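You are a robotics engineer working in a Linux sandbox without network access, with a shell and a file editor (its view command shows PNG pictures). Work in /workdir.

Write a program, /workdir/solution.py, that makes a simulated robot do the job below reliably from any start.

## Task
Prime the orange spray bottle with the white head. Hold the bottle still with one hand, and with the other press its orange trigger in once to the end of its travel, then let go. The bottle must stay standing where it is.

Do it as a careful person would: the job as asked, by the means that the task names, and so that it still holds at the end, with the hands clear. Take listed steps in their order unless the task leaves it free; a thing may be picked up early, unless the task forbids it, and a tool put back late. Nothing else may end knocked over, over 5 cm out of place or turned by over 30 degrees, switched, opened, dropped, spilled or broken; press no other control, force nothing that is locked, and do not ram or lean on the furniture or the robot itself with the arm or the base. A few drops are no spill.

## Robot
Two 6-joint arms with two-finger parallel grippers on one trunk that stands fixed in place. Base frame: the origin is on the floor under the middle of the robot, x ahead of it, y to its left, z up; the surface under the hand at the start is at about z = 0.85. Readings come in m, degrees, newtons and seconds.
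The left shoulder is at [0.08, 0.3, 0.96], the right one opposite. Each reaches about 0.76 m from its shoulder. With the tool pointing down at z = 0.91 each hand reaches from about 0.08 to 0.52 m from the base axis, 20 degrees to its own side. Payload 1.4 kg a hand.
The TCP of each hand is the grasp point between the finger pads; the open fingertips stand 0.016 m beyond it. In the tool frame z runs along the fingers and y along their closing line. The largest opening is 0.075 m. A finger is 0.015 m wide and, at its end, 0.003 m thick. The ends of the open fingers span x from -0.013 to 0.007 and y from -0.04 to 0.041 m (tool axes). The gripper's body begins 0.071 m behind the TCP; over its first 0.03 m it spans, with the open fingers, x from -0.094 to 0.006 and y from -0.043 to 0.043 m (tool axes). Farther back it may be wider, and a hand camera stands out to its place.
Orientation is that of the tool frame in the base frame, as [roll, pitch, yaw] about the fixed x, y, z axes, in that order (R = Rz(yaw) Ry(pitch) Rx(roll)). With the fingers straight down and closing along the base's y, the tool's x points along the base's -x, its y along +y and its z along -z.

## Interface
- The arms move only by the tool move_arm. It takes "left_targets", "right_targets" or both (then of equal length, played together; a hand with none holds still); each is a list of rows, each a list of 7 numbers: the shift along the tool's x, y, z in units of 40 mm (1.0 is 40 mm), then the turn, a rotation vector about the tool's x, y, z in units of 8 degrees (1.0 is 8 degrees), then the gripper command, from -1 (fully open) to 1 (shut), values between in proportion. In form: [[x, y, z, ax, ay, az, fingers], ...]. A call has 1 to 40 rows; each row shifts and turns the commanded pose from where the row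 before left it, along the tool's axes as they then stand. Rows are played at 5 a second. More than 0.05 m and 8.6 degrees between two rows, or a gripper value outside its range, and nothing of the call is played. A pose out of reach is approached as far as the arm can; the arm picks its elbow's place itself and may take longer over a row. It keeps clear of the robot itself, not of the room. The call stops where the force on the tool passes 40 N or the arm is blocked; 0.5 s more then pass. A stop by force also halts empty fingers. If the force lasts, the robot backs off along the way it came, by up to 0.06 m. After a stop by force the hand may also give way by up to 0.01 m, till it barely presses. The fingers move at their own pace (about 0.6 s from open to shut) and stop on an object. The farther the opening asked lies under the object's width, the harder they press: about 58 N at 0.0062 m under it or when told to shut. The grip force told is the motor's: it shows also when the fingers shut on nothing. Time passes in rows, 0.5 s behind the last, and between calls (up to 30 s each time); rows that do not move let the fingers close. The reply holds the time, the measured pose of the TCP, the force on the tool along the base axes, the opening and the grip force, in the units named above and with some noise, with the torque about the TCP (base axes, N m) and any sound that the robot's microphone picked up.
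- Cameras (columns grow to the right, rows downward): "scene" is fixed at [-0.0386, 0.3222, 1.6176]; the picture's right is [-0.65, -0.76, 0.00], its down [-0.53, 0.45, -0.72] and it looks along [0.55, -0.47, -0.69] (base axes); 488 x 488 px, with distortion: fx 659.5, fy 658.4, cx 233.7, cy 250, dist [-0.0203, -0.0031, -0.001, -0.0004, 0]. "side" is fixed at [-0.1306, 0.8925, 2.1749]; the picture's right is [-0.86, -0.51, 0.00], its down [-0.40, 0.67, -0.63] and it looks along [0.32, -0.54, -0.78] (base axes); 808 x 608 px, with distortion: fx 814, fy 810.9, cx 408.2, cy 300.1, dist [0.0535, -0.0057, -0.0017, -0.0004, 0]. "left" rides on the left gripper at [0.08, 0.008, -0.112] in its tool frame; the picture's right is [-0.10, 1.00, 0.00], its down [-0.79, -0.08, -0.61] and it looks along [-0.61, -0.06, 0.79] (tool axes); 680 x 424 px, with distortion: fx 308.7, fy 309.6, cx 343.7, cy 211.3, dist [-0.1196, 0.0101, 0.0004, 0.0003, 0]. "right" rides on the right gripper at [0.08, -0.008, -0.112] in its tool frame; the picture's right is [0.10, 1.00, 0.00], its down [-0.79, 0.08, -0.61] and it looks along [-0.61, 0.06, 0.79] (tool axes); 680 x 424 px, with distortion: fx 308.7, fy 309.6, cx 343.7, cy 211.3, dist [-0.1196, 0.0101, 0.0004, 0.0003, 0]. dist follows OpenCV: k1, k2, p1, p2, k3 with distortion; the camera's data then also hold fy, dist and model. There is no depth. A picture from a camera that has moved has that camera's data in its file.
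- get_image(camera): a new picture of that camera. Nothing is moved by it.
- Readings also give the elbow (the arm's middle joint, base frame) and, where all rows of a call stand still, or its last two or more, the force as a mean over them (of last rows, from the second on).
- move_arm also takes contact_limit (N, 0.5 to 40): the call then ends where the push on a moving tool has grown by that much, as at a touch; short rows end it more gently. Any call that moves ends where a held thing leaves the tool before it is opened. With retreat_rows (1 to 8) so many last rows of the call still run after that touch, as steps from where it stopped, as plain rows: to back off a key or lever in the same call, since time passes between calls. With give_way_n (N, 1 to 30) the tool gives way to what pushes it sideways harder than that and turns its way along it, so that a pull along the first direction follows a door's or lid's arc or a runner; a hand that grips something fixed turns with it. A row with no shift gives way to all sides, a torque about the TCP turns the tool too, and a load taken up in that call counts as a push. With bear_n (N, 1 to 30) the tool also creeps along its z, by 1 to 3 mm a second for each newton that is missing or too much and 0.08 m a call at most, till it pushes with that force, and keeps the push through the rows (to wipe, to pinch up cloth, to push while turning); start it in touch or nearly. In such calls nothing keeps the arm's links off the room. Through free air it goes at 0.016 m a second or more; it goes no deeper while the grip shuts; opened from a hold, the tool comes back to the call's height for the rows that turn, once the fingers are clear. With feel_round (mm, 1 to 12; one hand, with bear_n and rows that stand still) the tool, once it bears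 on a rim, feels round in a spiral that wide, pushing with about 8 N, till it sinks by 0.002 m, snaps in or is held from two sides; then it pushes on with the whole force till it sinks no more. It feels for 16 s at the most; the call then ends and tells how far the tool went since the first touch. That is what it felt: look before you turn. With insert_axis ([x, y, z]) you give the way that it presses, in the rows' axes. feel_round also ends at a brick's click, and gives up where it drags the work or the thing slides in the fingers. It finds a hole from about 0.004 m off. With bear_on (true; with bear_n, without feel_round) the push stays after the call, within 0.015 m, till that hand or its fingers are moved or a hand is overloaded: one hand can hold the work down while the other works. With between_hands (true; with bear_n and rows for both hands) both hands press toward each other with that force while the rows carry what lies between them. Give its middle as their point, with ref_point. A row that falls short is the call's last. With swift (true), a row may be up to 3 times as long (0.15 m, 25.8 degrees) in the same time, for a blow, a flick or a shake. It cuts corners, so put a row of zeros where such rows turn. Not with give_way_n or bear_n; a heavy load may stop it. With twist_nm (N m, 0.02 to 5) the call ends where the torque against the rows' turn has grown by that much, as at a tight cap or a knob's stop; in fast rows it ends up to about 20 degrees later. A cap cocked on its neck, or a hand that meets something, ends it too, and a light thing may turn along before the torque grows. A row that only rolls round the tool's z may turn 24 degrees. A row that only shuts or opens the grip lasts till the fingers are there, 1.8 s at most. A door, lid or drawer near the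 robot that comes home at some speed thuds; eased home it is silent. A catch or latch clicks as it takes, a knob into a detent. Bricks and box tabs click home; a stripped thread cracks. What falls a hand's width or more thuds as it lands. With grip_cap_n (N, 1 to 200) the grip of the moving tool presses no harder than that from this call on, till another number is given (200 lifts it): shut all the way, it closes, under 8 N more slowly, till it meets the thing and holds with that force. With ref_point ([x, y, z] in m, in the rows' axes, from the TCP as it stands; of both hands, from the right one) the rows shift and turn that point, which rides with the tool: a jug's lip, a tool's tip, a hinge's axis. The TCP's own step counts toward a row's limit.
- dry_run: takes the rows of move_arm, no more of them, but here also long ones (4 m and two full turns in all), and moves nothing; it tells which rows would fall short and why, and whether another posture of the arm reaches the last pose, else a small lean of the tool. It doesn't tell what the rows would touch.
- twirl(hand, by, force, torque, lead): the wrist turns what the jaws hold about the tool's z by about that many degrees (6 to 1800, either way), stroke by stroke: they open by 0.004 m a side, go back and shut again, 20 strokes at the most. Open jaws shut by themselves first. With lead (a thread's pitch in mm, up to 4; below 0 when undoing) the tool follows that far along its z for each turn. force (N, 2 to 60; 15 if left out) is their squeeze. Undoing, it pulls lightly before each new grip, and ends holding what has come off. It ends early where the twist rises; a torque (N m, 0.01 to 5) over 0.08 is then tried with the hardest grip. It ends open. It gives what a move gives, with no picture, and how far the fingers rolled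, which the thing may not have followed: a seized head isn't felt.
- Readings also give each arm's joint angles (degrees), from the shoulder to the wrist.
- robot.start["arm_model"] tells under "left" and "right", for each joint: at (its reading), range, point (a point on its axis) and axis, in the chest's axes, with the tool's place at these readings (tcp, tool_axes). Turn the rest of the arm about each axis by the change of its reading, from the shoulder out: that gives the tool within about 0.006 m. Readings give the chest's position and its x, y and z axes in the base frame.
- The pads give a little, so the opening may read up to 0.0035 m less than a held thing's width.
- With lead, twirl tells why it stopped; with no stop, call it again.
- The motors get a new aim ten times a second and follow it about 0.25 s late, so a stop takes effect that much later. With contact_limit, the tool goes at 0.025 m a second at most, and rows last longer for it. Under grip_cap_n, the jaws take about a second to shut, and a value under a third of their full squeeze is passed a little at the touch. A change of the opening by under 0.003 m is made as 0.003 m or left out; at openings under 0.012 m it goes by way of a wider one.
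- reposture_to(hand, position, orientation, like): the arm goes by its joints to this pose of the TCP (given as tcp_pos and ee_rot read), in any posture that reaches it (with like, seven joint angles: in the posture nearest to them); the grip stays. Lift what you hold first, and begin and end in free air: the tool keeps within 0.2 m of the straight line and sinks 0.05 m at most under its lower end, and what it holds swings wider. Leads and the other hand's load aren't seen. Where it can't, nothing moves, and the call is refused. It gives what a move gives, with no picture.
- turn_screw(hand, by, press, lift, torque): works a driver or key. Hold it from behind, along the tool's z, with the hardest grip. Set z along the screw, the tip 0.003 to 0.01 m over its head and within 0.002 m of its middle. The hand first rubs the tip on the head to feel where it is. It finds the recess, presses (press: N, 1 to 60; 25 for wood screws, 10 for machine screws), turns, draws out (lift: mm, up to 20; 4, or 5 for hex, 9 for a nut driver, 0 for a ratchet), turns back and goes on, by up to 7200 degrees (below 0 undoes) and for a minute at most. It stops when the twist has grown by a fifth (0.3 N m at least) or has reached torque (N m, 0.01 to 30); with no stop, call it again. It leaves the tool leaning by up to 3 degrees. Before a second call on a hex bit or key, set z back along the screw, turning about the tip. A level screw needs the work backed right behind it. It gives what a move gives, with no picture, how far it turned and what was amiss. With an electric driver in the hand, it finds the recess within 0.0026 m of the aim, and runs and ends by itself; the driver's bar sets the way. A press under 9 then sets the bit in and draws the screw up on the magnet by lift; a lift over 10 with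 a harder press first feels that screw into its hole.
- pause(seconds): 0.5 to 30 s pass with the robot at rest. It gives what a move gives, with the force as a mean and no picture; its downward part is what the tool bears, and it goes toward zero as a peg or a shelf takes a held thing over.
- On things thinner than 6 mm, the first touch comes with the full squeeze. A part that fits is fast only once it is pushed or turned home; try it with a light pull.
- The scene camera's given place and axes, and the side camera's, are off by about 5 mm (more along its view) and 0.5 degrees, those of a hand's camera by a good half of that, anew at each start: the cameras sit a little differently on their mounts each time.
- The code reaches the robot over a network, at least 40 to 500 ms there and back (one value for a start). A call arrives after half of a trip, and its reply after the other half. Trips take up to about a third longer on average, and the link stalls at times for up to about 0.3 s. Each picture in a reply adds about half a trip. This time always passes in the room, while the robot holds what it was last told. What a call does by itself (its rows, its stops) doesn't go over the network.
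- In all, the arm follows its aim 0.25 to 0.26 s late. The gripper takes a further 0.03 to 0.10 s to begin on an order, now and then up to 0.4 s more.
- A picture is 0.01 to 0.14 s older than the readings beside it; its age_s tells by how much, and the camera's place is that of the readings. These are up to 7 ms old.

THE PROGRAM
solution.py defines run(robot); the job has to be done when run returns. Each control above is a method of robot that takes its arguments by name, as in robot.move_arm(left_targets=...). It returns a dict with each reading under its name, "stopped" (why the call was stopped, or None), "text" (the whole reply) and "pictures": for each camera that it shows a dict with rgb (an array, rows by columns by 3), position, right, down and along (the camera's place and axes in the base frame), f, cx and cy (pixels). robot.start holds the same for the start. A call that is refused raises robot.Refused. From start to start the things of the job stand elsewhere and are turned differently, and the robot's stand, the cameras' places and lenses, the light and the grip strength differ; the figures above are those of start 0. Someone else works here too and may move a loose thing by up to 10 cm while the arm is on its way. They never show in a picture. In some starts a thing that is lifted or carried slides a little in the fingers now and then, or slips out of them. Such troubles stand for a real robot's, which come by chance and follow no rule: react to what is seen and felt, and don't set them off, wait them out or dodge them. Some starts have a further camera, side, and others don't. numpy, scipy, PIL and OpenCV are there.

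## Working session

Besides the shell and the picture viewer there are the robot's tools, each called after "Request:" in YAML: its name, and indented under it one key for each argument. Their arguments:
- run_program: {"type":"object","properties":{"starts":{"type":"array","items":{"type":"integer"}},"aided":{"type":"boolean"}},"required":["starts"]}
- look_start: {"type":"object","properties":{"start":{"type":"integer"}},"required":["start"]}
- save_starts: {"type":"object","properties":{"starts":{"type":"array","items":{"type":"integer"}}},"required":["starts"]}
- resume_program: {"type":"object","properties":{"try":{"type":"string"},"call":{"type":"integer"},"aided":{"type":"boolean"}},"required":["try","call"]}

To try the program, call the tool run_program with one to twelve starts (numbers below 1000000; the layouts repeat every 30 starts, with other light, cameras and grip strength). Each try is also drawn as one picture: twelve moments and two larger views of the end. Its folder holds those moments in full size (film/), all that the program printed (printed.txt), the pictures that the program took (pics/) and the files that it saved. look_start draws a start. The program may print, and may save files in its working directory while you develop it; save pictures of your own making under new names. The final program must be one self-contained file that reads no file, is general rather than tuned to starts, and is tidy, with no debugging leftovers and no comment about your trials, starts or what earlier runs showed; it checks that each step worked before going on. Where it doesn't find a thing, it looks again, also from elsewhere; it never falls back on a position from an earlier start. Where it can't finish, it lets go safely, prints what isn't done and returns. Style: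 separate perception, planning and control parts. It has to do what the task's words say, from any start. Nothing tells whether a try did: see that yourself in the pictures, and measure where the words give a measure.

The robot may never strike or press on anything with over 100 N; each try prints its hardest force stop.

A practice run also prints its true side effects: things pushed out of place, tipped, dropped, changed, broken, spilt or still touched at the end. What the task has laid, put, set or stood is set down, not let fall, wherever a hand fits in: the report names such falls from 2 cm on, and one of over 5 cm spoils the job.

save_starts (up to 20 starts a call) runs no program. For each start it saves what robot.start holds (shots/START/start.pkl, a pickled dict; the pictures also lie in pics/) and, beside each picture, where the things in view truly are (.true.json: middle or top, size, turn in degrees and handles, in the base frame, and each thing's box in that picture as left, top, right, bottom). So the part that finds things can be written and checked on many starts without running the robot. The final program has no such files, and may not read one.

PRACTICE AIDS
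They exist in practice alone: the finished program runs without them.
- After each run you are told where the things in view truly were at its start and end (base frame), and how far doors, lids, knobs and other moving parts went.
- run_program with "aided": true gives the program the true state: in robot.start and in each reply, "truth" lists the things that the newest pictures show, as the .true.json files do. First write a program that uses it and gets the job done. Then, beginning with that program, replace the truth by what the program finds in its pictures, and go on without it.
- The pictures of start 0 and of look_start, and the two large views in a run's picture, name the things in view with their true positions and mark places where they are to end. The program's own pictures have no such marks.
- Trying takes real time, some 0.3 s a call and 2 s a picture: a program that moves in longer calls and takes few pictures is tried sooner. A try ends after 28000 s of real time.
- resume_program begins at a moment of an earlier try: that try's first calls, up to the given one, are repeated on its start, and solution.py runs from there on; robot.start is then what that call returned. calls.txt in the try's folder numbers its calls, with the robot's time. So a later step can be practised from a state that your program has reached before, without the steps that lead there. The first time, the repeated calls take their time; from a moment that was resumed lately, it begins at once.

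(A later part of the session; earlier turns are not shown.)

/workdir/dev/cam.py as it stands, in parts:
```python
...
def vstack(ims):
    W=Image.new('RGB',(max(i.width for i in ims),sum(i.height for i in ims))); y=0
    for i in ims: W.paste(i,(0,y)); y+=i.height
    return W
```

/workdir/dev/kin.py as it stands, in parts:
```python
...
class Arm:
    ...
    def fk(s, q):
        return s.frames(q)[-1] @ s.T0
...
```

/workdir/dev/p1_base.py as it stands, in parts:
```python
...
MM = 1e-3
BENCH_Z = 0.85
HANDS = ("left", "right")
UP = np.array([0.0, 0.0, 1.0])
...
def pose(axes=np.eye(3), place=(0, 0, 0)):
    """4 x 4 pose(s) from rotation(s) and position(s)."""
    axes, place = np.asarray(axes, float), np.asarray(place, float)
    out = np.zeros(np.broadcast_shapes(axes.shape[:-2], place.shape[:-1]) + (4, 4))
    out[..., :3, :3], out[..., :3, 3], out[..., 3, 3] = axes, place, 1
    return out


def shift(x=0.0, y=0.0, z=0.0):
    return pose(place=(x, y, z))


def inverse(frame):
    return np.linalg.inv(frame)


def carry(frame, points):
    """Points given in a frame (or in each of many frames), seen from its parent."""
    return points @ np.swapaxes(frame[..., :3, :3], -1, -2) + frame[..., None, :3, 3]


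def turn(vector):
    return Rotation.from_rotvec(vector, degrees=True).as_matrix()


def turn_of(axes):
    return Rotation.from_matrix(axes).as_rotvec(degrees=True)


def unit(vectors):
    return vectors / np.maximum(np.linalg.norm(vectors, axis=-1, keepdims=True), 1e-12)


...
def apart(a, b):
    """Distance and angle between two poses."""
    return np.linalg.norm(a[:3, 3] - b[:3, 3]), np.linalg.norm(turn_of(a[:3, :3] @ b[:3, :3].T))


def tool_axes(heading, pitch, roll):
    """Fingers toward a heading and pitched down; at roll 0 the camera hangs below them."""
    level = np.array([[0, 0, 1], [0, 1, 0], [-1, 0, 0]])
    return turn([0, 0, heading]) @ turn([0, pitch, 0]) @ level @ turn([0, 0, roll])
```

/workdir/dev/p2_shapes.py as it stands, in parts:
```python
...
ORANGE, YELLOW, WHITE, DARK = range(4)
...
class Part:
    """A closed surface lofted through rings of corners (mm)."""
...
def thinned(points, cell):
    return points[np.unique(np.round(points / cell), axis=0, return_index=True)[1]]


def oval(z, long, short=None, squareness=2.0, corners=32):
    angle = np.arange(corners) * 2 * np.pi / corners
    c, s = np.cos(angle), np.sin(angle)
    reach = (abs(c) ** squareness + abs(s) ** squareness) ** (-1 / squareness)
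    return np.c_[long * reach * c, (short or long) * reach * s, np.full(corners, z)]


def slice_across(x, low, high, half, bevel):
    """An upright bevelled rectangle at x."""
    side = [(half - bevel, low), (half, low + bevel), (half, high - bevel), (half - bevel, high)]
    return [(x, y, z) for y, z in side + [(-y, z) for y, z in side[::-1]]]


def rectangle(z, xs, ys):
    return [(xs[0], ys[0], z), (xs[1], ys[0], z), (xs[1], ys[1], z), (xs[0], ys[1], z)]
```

View /workdir/dev/m1.png

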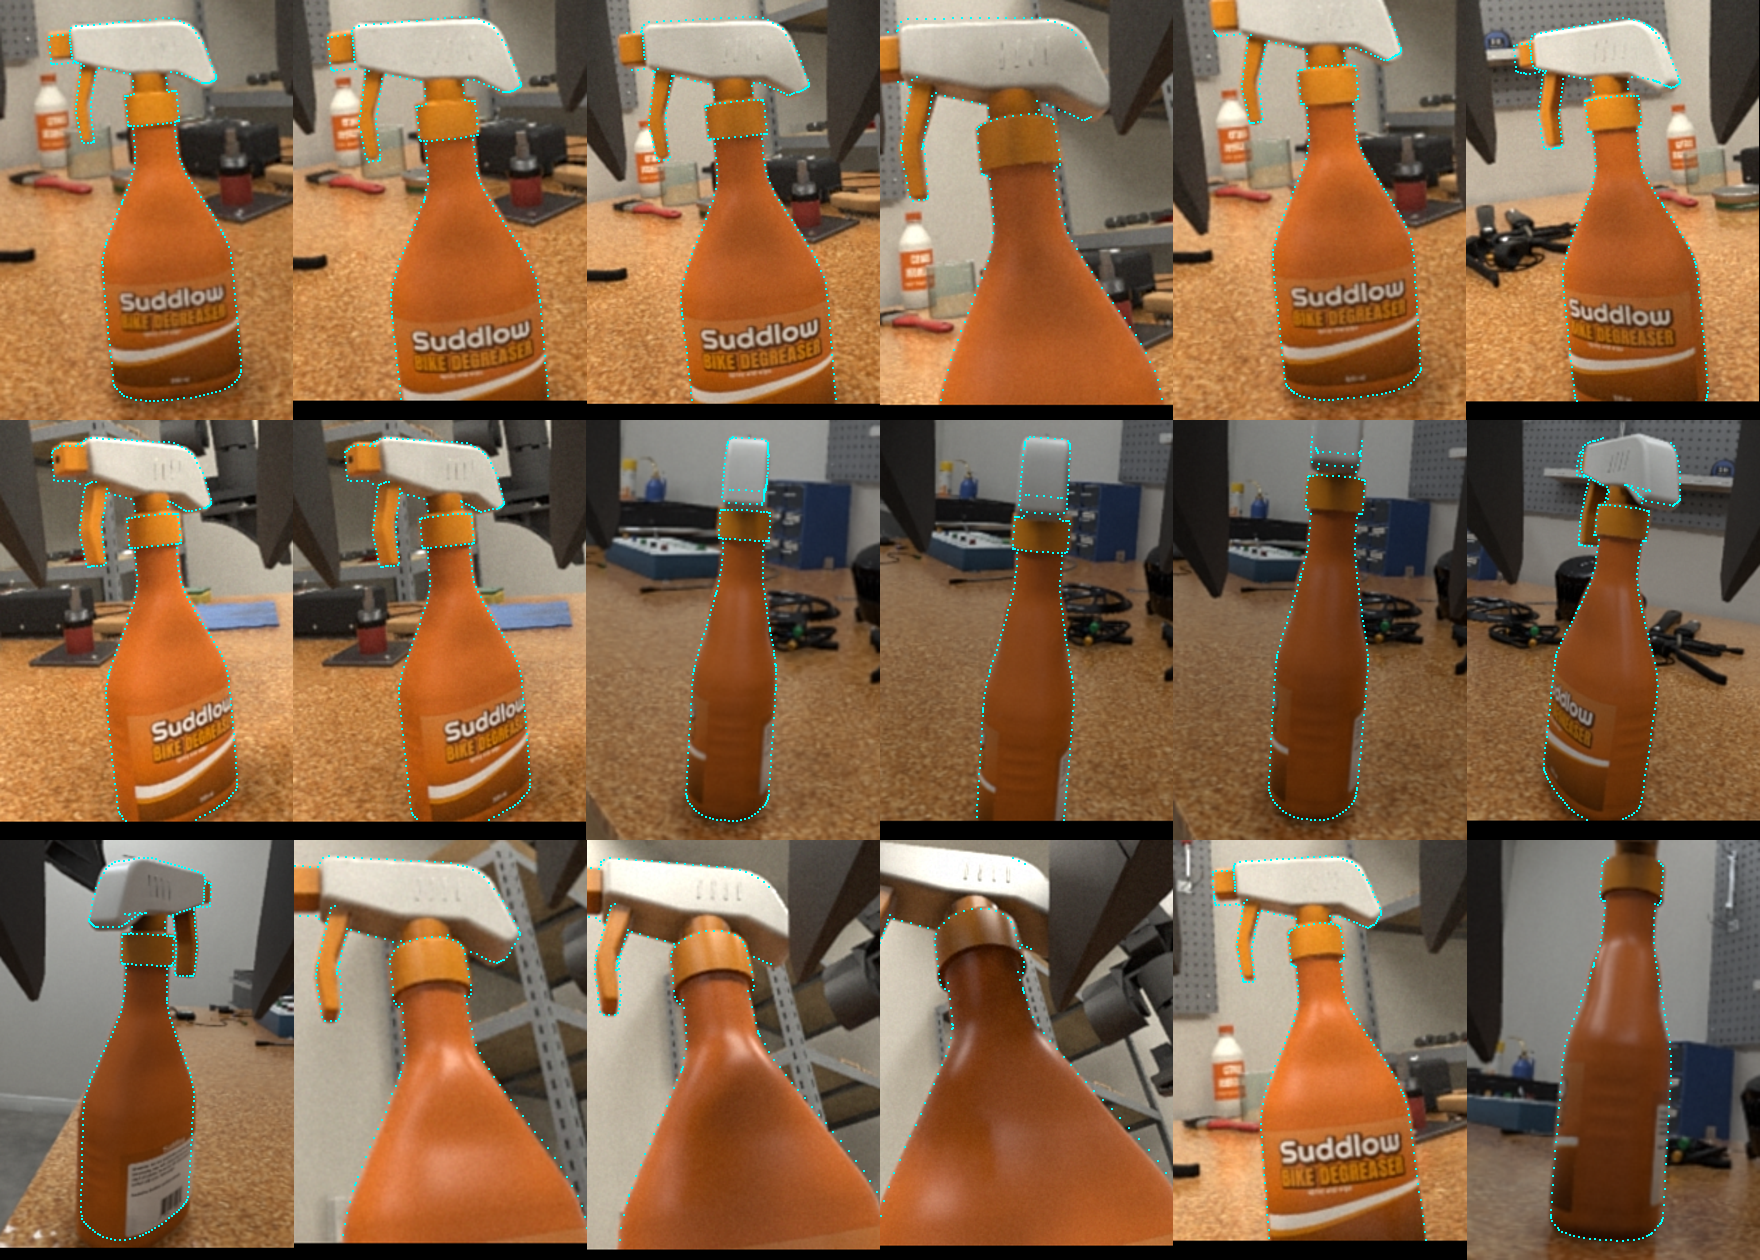

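```bash
cd /workdir/dev; cat > p3_models.py <<'E'
# The bottle's frame: origin in the middle of its foot, x toward the nozzle, z up.
TRIGGER_PIVOT = np.array([35.5, 0.0, 203.0])
TRIGGER_TRAVEL = 20.0
HEAD_WIDTH = 0.024
NECK = np.array([0.0, 0.0, 0.17])


@lru_cache(None)
def trigger_shape(angle):
    rings = np.array([rectangle(z, xs, (-6, 6)) for z, xs in
                      ((201, (32, 41)), (174, (38.5, 47)), (154, (38, 44.5)))])
    return Part(YELLOW, (rings - TRIGGER_PIVOT) @ turn([0, angle, 0]).T + TRIGGER_PIVOT, (1,), step=3.0)


BOTTLE = {
    "body": Part(ORANGE, [oval(*ring) for ring in (
        (0, 37, 23, 2.6), (4, 40, 26, 2.6), (70, 40, 26, 2.6), (80, 39.5, 25.7, 2.6), (90, 36.5, 24, 2.5),
        (100, 32, 21.5, 2.4), (115, 24, 18, 2.2), (130, 16.5, 15), (140, 13.5, 13.3), (150, 13), (165, 13))], (7,)),
    "collar": Part(YELLOW, [oval(162, 16), oval(180, 16)]),
    "stem": Part(YELLOW, [oval(179, 10.5), oval(195, 10.5)]),
    "head": Part(WHITE, [slice_across(*cut) for cut in (
        (-40, 185, 188, 10.5, 1), (-35, 183, 206, 12, 2), (-28, 187, 219, 12, 2), (-20, 191, 223.5, 12, 2),
        (-13, 192.5, 225, 12, 2), (10, 193, 225, 12, 2), (44, 203.4, 225, 12, 2), (46, 205, 223.5, 10.5, 2))], (4,)),
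    "nozzle": Part(YELLOW, [slice_across(x, 204, 221, 8, 1) for x in (45, 59)]),
    "trigger": trigger_shape(0.0),
}
BOTTLE_POINTS = np.vstack([part.points for part in BOTTLE.values()])
BOTTLE_TREE = cKDTree(BOTTLE_POINTS)

# The hand, in its tool frame. A finger is a wedge with one straight edge, on the camera's side.
OPEN = 0.075
FINGER_CUTS = ((16, -4, 3), (-12, -30, 8), (-35, -54, 17), (-55, -92, 25), (-68, -94, 25))  # z, back, thickness
FINGER_EDGE = 6
PALM = [
    Part(DARK, [rectangle(z, (-94, 6), (-43, 43)) for z in (-63, -101)], step=6.0),
    Part(DARK, [oval(z, 29, corners=12) + [-44, 0, 0] for z in (-101, -190)], step=8.0),
    Part(DARK, [rectangle(z, (-20, 80), (-14, 14)) for z in (-115, -135)], step=8.0),
]
CAMERA_CASE = Part(DARK, [rectangle(z, (72, 102), (-20, 20)) for z in (-106, -138)], step=8.0)


@lru_cache(None)
def finger_shapes(opening):
    half = opening / MM / 2
    return [Part(DARK, [rectangle(z, (back, FINGER_EDGE), (side * half, side * (half + thick)))
                        for z, back, thick in FINGER_CUTS], (1, 2)) for side in (1, -1)]


@lru_cache(None)
def hand_tree(opening):
    return cKDTree(np.vstack([part.points for part in finger_shapes(opening) + PALM + [CAMERA_CASE]]))


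E
cat > p5_plan.py <<'E'
# ---------------------------------------------------------------------------- planning

class Arm:
    """Kinematics and rough bulk of one arm: a turning base, three pitch joints, wrist yaw and roll."""

    JOINTS = [0, 1, 3, 4, 5, 6]
    LINK_RADIUS, HAND_RADIUS = 0.045, 0.008
    HAND_POINTS = thinned(hand_tree(OPEN).data, 0.03)

    def __init__(self, start, hand):
        model = start["arm_model"][hand]
        chest = pose(np.array(start["chest axes"]).T, start["chest position"])
        at = np.array(model["at"])[self.JOINTS]
        base, shoulder, elbow, bend, on_yaw, on_roll = carry(chest, np.array(model["point"])[self.JOINTS])
        axes = np.array(model["axis"])[self.JOINTS] @ chest[:3, :3].T
        tool = chest @ pose(np.array(model["tool_axes"]).T, model["tcp"])
        wrist = on_roll + axes[5] * (axes[5] @ (on_yaw - on_roll))
        self.limits = np.array(model["range"])[self.JOINTS]
        self.base = np.r_[base[:2], shoulder[2]]
        self.offset = np.linalg.norm(shoulder - self.base)
        self.lengths = np.linalg.norm([elbow - shoulder, bend - elbow, wrist - bend], axis=1)
        self.wrist = carry(inverse(tool), wrist[None])[0] * [1, 0, 1]
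        self.signs, self.zero = np.ones(6), np.zeros(6)
        self.signs[[0, 4, 5]] = np.sign([axes[0, 2], axes[4] @ np.cross(wrist - bend, axes[3]), axes[5] @ tool[:3, 2]])
        self.zero = at - self.joints(tool)[0]

    def joints(self, tools):
        """Joint angles for tool poses, and the degrees that remain to the nearest limit of each pose."""
        axes = tools[..., :3, :3]
        x, z = axes[..., 0], axes[..., 2]
        wrist = tools[..., :3, 3] + axes @ self.wrist - self.base
        swing = np.arctan2(wrist[..., 1], wrist[..., 0])
        out = np.stack([np.cos(swing), np.sin(swing), 0 * swing], -1)
        lean = np.arctan2((z * out).sum(-1), z[..., 2]) % (2 * np.pi)
        yaw = np.arcsin((z * np.cross(UP, out)).sum(-1).clip(-1, 1))
        upper, fore, last = self.lengths
        far = np.hypot(wrist[..., 0], wrist[..., 1]) - self.offset - last * np.sin(lean)
        high = wrist[..., 2] - last * np.cos(lean)
        span = np.hypot(far, high)
        elbow = np.arccos(((span ** 2 - upper ** 2 - fore ** 2) / (2 * upper * fore)).clip(-1, 1))
        shoulder = np.arctan2(far, high) - np.arctan2(fore * np.sin(elbow), upper + fore * np.cos(elbow))
        unrolled = out * np.cos(lean)[..., None] - UP * np.sin(lean)[..., None]
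        roll = np.arctan2((np.cross(unrolled, x) * z).sum(-1), (unrolled * x).sum(-1))
        q = np.degrees(np.stack([swing, shoulder, elbow, lean - shoulder - elbow, yaw, roll], -1))
        q = q * self.signs + self.zero
        room = np.minimum(q - self.limits[:, 0], self.limits[:, 1] - q).min(-1)
        return q, np.minimum(room, (upper + fore - span) / (2 * MM))

    def posture(self, q):
        """Tool poses for joint angles, with the chain of shoulder, elbow, bend, wrist and wrist motor."""
        swing, shoulder, elbow, bend, yaw, roll = np.moveaxis(np.radians((q - self.zero) * self.signs)[..., None], -2, 0)
        out = np.concatenate([np.cos(swing), np.sin(swing), 0 * swing], -1)
        chain = [self.base + self.offset * out]
        for length, lean in zip(self.lengths, np.cumsum([shoulder, elbow, bend], 0)):
            link = out * np.sin(lean) + UP * np.cos(lean)
            chain.append(chain[-1] + length * link)
        unrolled = out * np.cos(lean) - UP * np.sin(lean)
        z = link * np.cos(yaw) + np.cross(UP, out) * np.sin(yaw)
        x = unrolled * np.cos(roll) + np.cross(z, unrolled) * np.sin(roll)
        axes = np.stack([x, np.cross(z, x), z], -1)
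        return pose(axes, chain[-1] - axes @ self.wrist), chain + [chain[-1] - 0.055 * unrolled]

    def spheres(self, q):
        """Centres and radii of spheres that cover the arm and its open hand."""
        tools, (shoulder, elbow, bend, wrist, motor) = self.posture(q)
        links = [shoulder + (elbow - shoulder) * s for s in (0.5, 0.75)]
        links += [elbow + (bend - elbow) * s for s in np.linspace(0, 1, 6)] + [wrist, motor]
        centres = np.concatenate([np.stack(links, -2), carry(tools, self.HAND_POINTS)], -2)
        return centres, np.r_[[self.LINK_RADIUS] * len(links), [self.HAND_RADIUS] * len(self.HAND_POINTS)]

    def clearances(self, q, bottle, other):
        """Room left to the bottle, the bench, the robot's stand and the other arm's spheres."""
        centres, radii = self.spheres(q)
        to_bottle = COARSE_BOTTLE.query(carry(inverse(bottle), centres))[0] - radii
        height = centres[..., 2] - radii - BENCH_Z
        to_stand = np.maximum(centres[..., 0] - radii - self.base[0] - 0.1, centres[..., 2] - radii - self.base[2] + 0.03)
        to_other = np.full(centres.shape[:-1], np.inf)
        for radius in np.unique(other[1]):
            near = cKDTree(other[0][other[1] == radius]).query(centres)[0]
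            to_other = np.minimum(to_other, near - radius - radii)
        return np.stack([d.min(-1) for d in (to_bottle, height, to_stand[..., 2:], to_other)], -1)


COARSE_BOTTLE = cKDTree(thinned(BOTTLE_POINTS, 0.008))


def risk(margin, scale):
    """A cost that is 1 at no margin, fades with more and bars less."""
    return np.where(margin < 0, np.inf, np.exp(-np.maximum(margin, 0) / scale))


@dataclass(eq=False)
class Grasp:
    tool: np.ndarray    # the tool's pose in the bottle's frame
    lead_in: float      # length of the straight way in, along the fingers
    cost: float

    @property
    def ready(self):
        return self.tool @ shift(z=-self.lead_in)


def beyond_finger(points):
    """How far points (x, z in tool axes) lie outside the outline of a finger's face."""
    (tip, tip_back, _), _, (waist, waist_back, _) = FINGER_CUTS[:3]
    slope = unit(np.array([waist - tip, tip_back - waist_back]))
    x, z = points[..., 0] / MM, points[..., 1] / MM
    return MM * np.maximum(np.maximum(z - tip, x - FINGER_EDGE), slope[0] * (x - tip_back) + slope[1] * (z - tip))


def squeeze_grasp(axes):
    """Place a hand of this orientation with one finger before the trigger and one behind the collar."""
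    def seen(parts, low=0.0, high=1.0):
        points = np.vstack([part.points for part in parts])
        return (points[(points[:, 2] > low) & (points[:, 2] < high)] - NECK) @ axes

    ahead = np.sign(axes[0, 1])
    axes = axes * [1, ahead, 1]
    neck = seen([BOTTLE["body"], BOTTLE["collar"]], 0.146)
    rest, pressed = (seen([trigger_shape(angle)], 0.0, 0.178) for angle in (0.0, TRIGGER_TRAVEL))
    back, front = neck[:, 1].min(), rest[:, 1].max()
    bearings = [neck[neck[:, 1] < back + 3.5 * MM], rest[rest[:, 2] < np.inf], pressed]
    bearings[1] = rest[rest[:, 1] > front - 3.5 * MM]
    others = np.vstack([seen([BOTTLE["head"], BOTTLE["nozzle"]]), seen([BOTTLE["body"]], 0.09, 0.135)])
    others = others[(others[:, 1] < back + 4 * MM) | (others[:, 1] > pressed[:, 1].max() - 6 * MM)]
    shifts = np.array(list(product(np.arange(-30, 31, 2), np.arange(-24, 17, 2)))) * MM

    def outside(points):
        return beyond_finger(thinned(points[:, ::2], 2 * MM) - shifts[:, None]).min(1)

    margins = np.array([outside(others)] + [-outside(points) for points in bearings])
    best = np.exp(-margins / (2 * MM)).sum(0).argmin()
    place = NECK + axes @ [shifts[best, 0], (back + front) / 2, shifts[best, 1]]
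    tool = pose(axes * [1, ahead, 1], place)
    skew = np.degrees(np.arccos(axes[0, 1]))
    cost = (risk(margins[:, best].min() - 1.5 * MM, 1.5 * MM) + risk((OPEN - front + back) / 2 - 3 * MM, MM)
            + risk(lowest(tool) - 0.025, 0.008) + 0.3 * (skew / 35) ** 4)
    return Grasp(tool, 0.045, float(cost))


def lowest(tool):
    return carry(tool, Arm.HAND_POINTS)[:, 2].min()


def hold_grasp(axes, spot):
    """Put the fingertips of a hand of this orientation on a spot of the head's flanks."""
    tool = pose(axes, np.array(spot) * MM) @ shift(z=-8 * MM)
    collar = carry(inverse(tool), BOTTLE["collar"].points)
    spare = min(hand_tree(OPEN).query(carry(inverse(tool), COARSE_BOTTLE.data))[0].min(),
                beyond_finger(collar[:, ::2]).min())
    skew = np.degrees(np.arccos(min(1, abs(axes[1, 1]))))
    return Grasp(tool, 0.02, float(risk(spare - 5 * MM, 3 * MM) + 0.3 * (skew / 8) ** 2))


@lru_cache(None)
def grasp_choices():
    """All workable ways to squeeze and to hold, whatever the arms can reach."""
    leans = [(pitch, 0) for pitch in (-14, -7, 0, 7, 14)] + [(pitch, 180) for pitch in range(0, 51, 10)]
    squeezes = [squeeze_grasp(tool_axes(side * heading, pitch, roll + tilt))
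                for side, heading, (pitch, roll), tilt in product((1, -1), range(80, 131, 6), leans, (-12, 0, 12))]
    spots = [(-14, 0, 207), (2, 0, 207), (16, 0, 209), (28, 0, 212)]
    holds = [hold_grasp(turn([tilt, 0, skew]) @ tool_axes(0, pitch, roll), spot)
             for pitch, roll, spot, (tilt, skew) in product(range(0, 181, 10), (0, 180), spots, ((0, 0), (6, 0), (-6, 0), (0, 6), (0, -6)))]
    return [[grasp for grasp in grasps if np.isfinite(grasp.cost)] for grasps in (squeezes, holds)]


def grasp_costs(arm, bottle, grasps):
    ways = bottle @ np.array([[grasp.tool, grasp.ready] for grasp in grasps])
    return np.array([grasp.cost for grasp in grasps]) + risk(arm.joints(ways)[1].min(1), 4.0)


def crowding(squeeze_tool, hold_tool):
    """The cost of the gap between the open squeezing hand and the shut holding hand."""
    points = carry(inverse(squeeze_tool) @ hold_tool, hand_tree(HEAD_WIDTH).data)
    gap = hand_tree(OPEN).query(points[np.linalg.norm(points, axis=1) < 0.17], distance_upper_bound=0.04)[0].min()
    return float(risk(gap - 6 * MM, 4 * MM))


@dataclass
class Plan:
    squeezer: str
    holder: str
    squeeze: Grasp
    hold: Grasp
    cost: float


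def plan_grasps(arms, bottle):
    """The safest pairing of a squeeze by one arm and a hold by the other, or None."""
    squeezes, holds = grasp_choices()
    costs = np.array([grasp_costs(arms[a], bottle, squeezes)[:, None] + grasp_costs(arms[b], bottle, holds)
                      for a, b in (HANDS, HANDS[::-1])])
    best, bound = None, np.inf
    for index in np.argsort(costs, axis=None)[:4000]:
        side, i, j = np.unravel_index(index, costs.shape)
        if costs[side, i, j] >= bound - 0.005:
            break
        cost = costs[side, i, j] + crowding(squeezes[i].tool, holds[j].tool)
        if cost < bound:
            squeezer, holder = HANDS[side], HANDS[1 - side]
            q_squeeze = arms[squeezer].joints(bottle @ squeezes[i].tool)[0]
            q_hold = arms[holder].joints(bottle @ holds[j].tool)[0]
            if arms_apart(arms[squeezer].spheres(q_squeeze), arms[holder].spheres(q_hold)) > 0.03:
                best, bound = Plan(squeezer, holder, squeezes[i], holds[j], cost), cost
    return best


def arms_apart(first, second):
    """The gap between two arms' spheres, apart from that between their hands."""
    gaps = np.linalg.norm(first[0][:, None] - second[0], axis=-1) - first[1][:, None] - second[1]
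    return gaps[np.maximum(first[1][:, None], second[1]) > Arm.HAND_RADIUS].min()


E
cat > cover.py <<'E'
import pickle, json, time, sys
t0=time.time()
for f in('p1_base.py','p2_shapes.py','p3_models.py','p5_plan.py'): exec(open(f).read())
print('load',time.time()-t0)
s=pickle.load(open('../shots/0/start.pkl','rb'))
arms={h:Arm(s,h) for h in HANDS}
import kin
for h in HANDS:
    q=np.array([20,10,100,30,60,40.]); T=kin.Arm(s,h).fk(q); print(arms[h].joints(T)[0].round(2),apart(arms[h].posture(q)[0],T),arms[h].zero.round(2),arms[h].signs)
t0=time.time(); S,H=grasp_choices(); print(len(S),len(H),time.time()-t0, len(Arm.HAND_POINTS))
def truthB(t):
    R=turn([0,0,t['yaw']+180]); return pose(R,np.r_[t['centre'][:2],.85]-R[:,0]*.0095)
def desc(T):
    z=T[:3,2]; hd=np.degrees(np.arctan2(z[1],z[0])); p=-np.degrees(np.arcsin(z[2])); r=turn_of(tool_axes(hd,p,0).T@T[:3,:3])[2]
    return 'hd%4.0f p%3.0f r%4.0f at %s'%(hd,p,r,(T[:3,3]*1e3).round())
def tell(B):
    t0=time.time(); P=plan_grasps(arms,B)
    if P is None: return 'NONE'
    return '%.2f %-5s | %s c%.2f k%2.0f | %s c%.2f k%2.0f | cr %.2f  %.1fs'%(P.cost,P.squeezer,desc(P.squeeze.tool),P.squeeze.cost,min(arms[P.squeezer].joints(B@np.array([P.squeeze.tool,P.squeeze.ready]))[1]),desc(P.hold.tool),P.hold.cost,min(arms[P.holder].joints(B@np.array([P.hold.tool,P.hold.ready]))[1]),crowding(P.squeeze.tool,P.hold.tool),time.time()-t0)
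if __name__=='__main__':
  for i in range(30):
    t=[t for t in json.load(open(f'../shots/{i}/pics/000_scene.true.json'))['things'] if t['name'].endswith('bottle')][0]
    print(i,t['centre'][:2],(t['yaw']+360)%360-180,tell(truthB(t)))
E
python3 cover.py
```

```text
load 0.5844802856445312
[20.   10.01 99.98 30.01 60.   40.  ] (np.float64(7.61238352731617e-05), np.float64(0.007465081311634801)) [-1.000e-02 -1.000e-02  1.376e+01 -1.376e+01  9.000e+01 -1.000e-02] [-1.  1.  1.  1.  1. -1.]
[20.   10.   99.99 30.01 60.   40.  ] (np.float64(6.499432739338354e-05), np.float64(0.0037752289425040846)) [-0.000e+00 -2.000e-02  1.378e+01 -1.376e+01  9.000e+01 -1.000e-02] [ 1.  1.  1.  1. -1.  1.]
539 681 10.894307851791382 89
0 [0.475, 0.043] 53.0 0.08 left  | hd-110 p -0 r   0 at [ 16.   0. 150.] c0.07 k30 | hd   0 p 30 r   0 at [ 21.   0. 216.] c0.00 k39 | cr 0.01  0.2s
1 [0.522, -0.199] 35.0 0.08 left  | hd-104 p -0 r   0 at [ 16.  -2. 150.] c0.07 k35 | hd   0 p 40 r   0 at [ 22.   0. 217.] c0.00 k39 | cr 0.01  0.1s
2 [0.495, -0.153] 66.0 0.08 left  | hd-104 p -0 r   0 at [ 16.  -2. 150.] c0.07 k38 | hd   0 p 40 r   0 at [ 22.   0. 217.] c0.00 k24 | cr 0.01  0.1s
3 [0.441, 0.163] -118.0 0.20 left  | hd  86 p -0 r   0 at [ 15.  -3. 146.] c0.10 k11 | hd 180 p 30 r  -0 at [ 35.   0. 216.] c0.01 k29 | cr 0.01  1.1s
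4 [0.495, -0.041] 153.0 0.11 right | hd -86 p -0 r   0 at [ 15.   3. 146.] c0.10 k31 | hd 180 p 40 r  -0 at [ 34.   0. 217.] c0.00 k27 | cr 0.00  0.5s
5 [0.434, 0.177] 137.0 0.09 right | hd -92 p -0 r   0 at [ 16.   1. 148.] c0.07 k35 | hd 180 p 50 r  -0 at [ 33.   0. 218.] c0.00 k29 | cr 0.01  0.3s
6 [0.45, 0.018] 125.0 0.09 right | hd -92 p -0 r   0 at [ 16.   1. 148.] c0.07 k28 | hd 180 p 50 r  -0 at [ 33.   0. 218.] c0.00 k27 | cr 0.01  0.3s
7 [0.506, -0.003] -125.0 0.11 left  | hd  92 p -0 r   0 at [ 16.  -3. 148.] c0.07 k30 | hd 180 p 40 r  -0 at [ 34.   0. 217.] c0.00 k28 | cr 0.03  0.4s
8 [0.464, 0.056] 48.0 0.08 left  | hd-110 p -0 r   0 at [ 16.   0. 150.] c0.07 k30 | hd   0 p 30 r   0 at [ 21.   0. 216.] c0.00 k41 | cr 0.01  0.2s
9 [0.521, 0.144] 136.0 0.09 right | hd -92 p -0 r   0 at [ 16.   1. 148.] c0.07 k38 | hd 180 p 50 r  -0 at [ 33.   0. 218.] c0.00 k22 | cr 0.01  0.3s
10 [0.609, 0.034] -111.0 0.12 left  | hd  86 p -7 r  -0 at [ 15.  -5. 149.] c0.10 k20 | hd 180 p 10 r  -0 at [ 36.   0. 213.] c0.00 k27 | cr 0.01  0.4s
11 [0.622, -0.061] -90.0 0.36 right | hd 110 p -0 r   0 at [ 15.   3. 148.] c0.08 k35 | hd   6 p -0 r   0 at [-22.  -1. 207.] c0.17 k11 | cr 0.04  0.1s
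12 [0.435, 0.191] 119.0 0.10 right | hd -92 p -7 r  -0 at [ 16.   3. 149.] c0.09 k23 | hd 180 p 40 r  -0 at [ 34.   0. 217.] c0.00 k26 | cr 0.00  0.2s
13 [0.575, 0.137] -128.0 0.15 left  | hd  86 p -7 r  -0 at [ 15.  -5. 149.] c0.10 k13 | hd 180 p 10 r  -0 at [ 36.   0. 213.] c0.00 k34 | cr 0.01  0.7s
14 [0.621, 0.189] 59.0 0.13 left  | hd-110 p -0 r   0 at [ 16.   0. 150.] c0.07 k29 | hd   0 p -0 r   0 at [-22.   0. 207.] c0.00 k15 | cr 0.03  0.1s
15 [0.58, 0.082] 131.0 0.11 right | hd -92 p -7 r  -0 at [ 16.   3. 149.] c0.09 k25 | hd 180 p 30 r  -0 at [ 35.   0. 216.] c0.01 k35 | cr 0.00  0.6s
16 [0.526, 0.041] -124.0 0.13 left  | hd  86 p -0 r   0 at [ 15.  -3. 146.] c0.10 k29 | hd 180 p 30 r  -0 at [ 35.   0. 216.] c0.01 k34 | cr 0.01  0.6s
17 [0.486, 0.215] 125.0 0.09 right | hd -92 p -7 r  -0 at [ 16.   3. 149.] c0.09 k29 | hd 180 p 40 r  -0 at [ 34.   0. 217.] c0.00 k28 | cr 0.00  0.3s
18 [0.457, 0.135] -49.0 0.08 right | hd  92 p -0 r   0 at [ 16.  -3. 148.] c0.07 k33 | hd   0 p 50 r   0 at [ 23.   0. 218.] c0.00 k28 | cr 0.00  0.1s
19 [0.554, 0.037] 17.0 0.14 left  | hd -98 p -0 r   0 at [ 16.   4. 150.] c0.07 k13 | hd   0 p 30 r   0 at [  9.   0. 213.] c0.01 k19 | cr 0.01  0.4s
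20 [0.5, -0.251] 164.0 0.14 right | hd -92 p 20 r 180 at [ 16.  -0. 164.] c0.06 k14 | hd 180 p  0 r  -0 at [ 36.   0. 212.] c0.00 k14 | cr 0.02  0.1s
21 [0.44, 0.173] -23.0 0.07 right | hd  92 p -0 r   0 at [ 16.  -3. 148.] c0.07 k36 | hd   0 p 50 r   0 at [ 23.   0. 218.] c0.00 k35 | cr 0.00  0.1s
22 [0.455, 0.084] -159.0 0.11 left  | hd  92 p -0 r   0 at [ 16.  -3. 148.] c0.07 k25 | hd 180 p 40 r  -0 at [ 34.   0. 217.] c0.00 k21 | cr 0.03  0.4s
23 [0.452, 0.059] -97.0 0.13 left  | hd  86 p -0 r   0 at [ 15.  -3. 146.] c0.10 k26 | hd 180 p 30 r  -0 at [ 35.   0. 216.] c0.01 k31 | cr 0.01  0.6s
24 [0.56, 0.257] -131.0 0.26 left  | hd  86 p -0 r   0 at [ 15.  -3. 146.] c0.10 k26 | hd 180 p  0 r  -0 at [ 36.   0. 212.] c0.00 k16 | cr 0.13  0.4s
25 [0.558, -0.001] -146.0 0.12 left  | hd  92 p -7 r   0 at [ 16.  -3. 149.] c0.09 k18 | hd 180 p 30 r  -0 at [ 35.   0. 216.] c0.01 k39 | cr 0.00  0.6s
26 [0.467, 0.042] 20.0 0.10 left  | hd -98 p -0 r   0 at [ 16.   4. 150.] c0.07 k17 | hd   0 p 40 r   0 at [ 22.   0. 217.] c0.00 k18 | cr 0.01  0.3s
27 [0.462, 0.149] -129.0 0.13 left  | hd  86 p -0 r   0 at [ 15.  -3. 146.] c0.10 k19 | hd 180 p 30 r  -0 at [ 35.   0. 216.] c0.01 k30 | cr 0.01  0.5s
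28 [0.577, -0.143] 22.0 0.09 left  | hd -98 p -0 r   0 at [ 16.   4. 150.] c0.07 k24 | hd   0 p 40 r   0 at [ 22.   0. 217.] c0.00 k18 | cr 0.01  0.2s
29 [0.576, 0.24] 147.0 0.11 right | hd -92 p -7 r  -0 at [ 16.   3. 149.] c0.09 k16 | hd 180 p 40 r  -0 at [ 34.   0. 217.] c0.00 k31 | cr 0.00  0.1s
```

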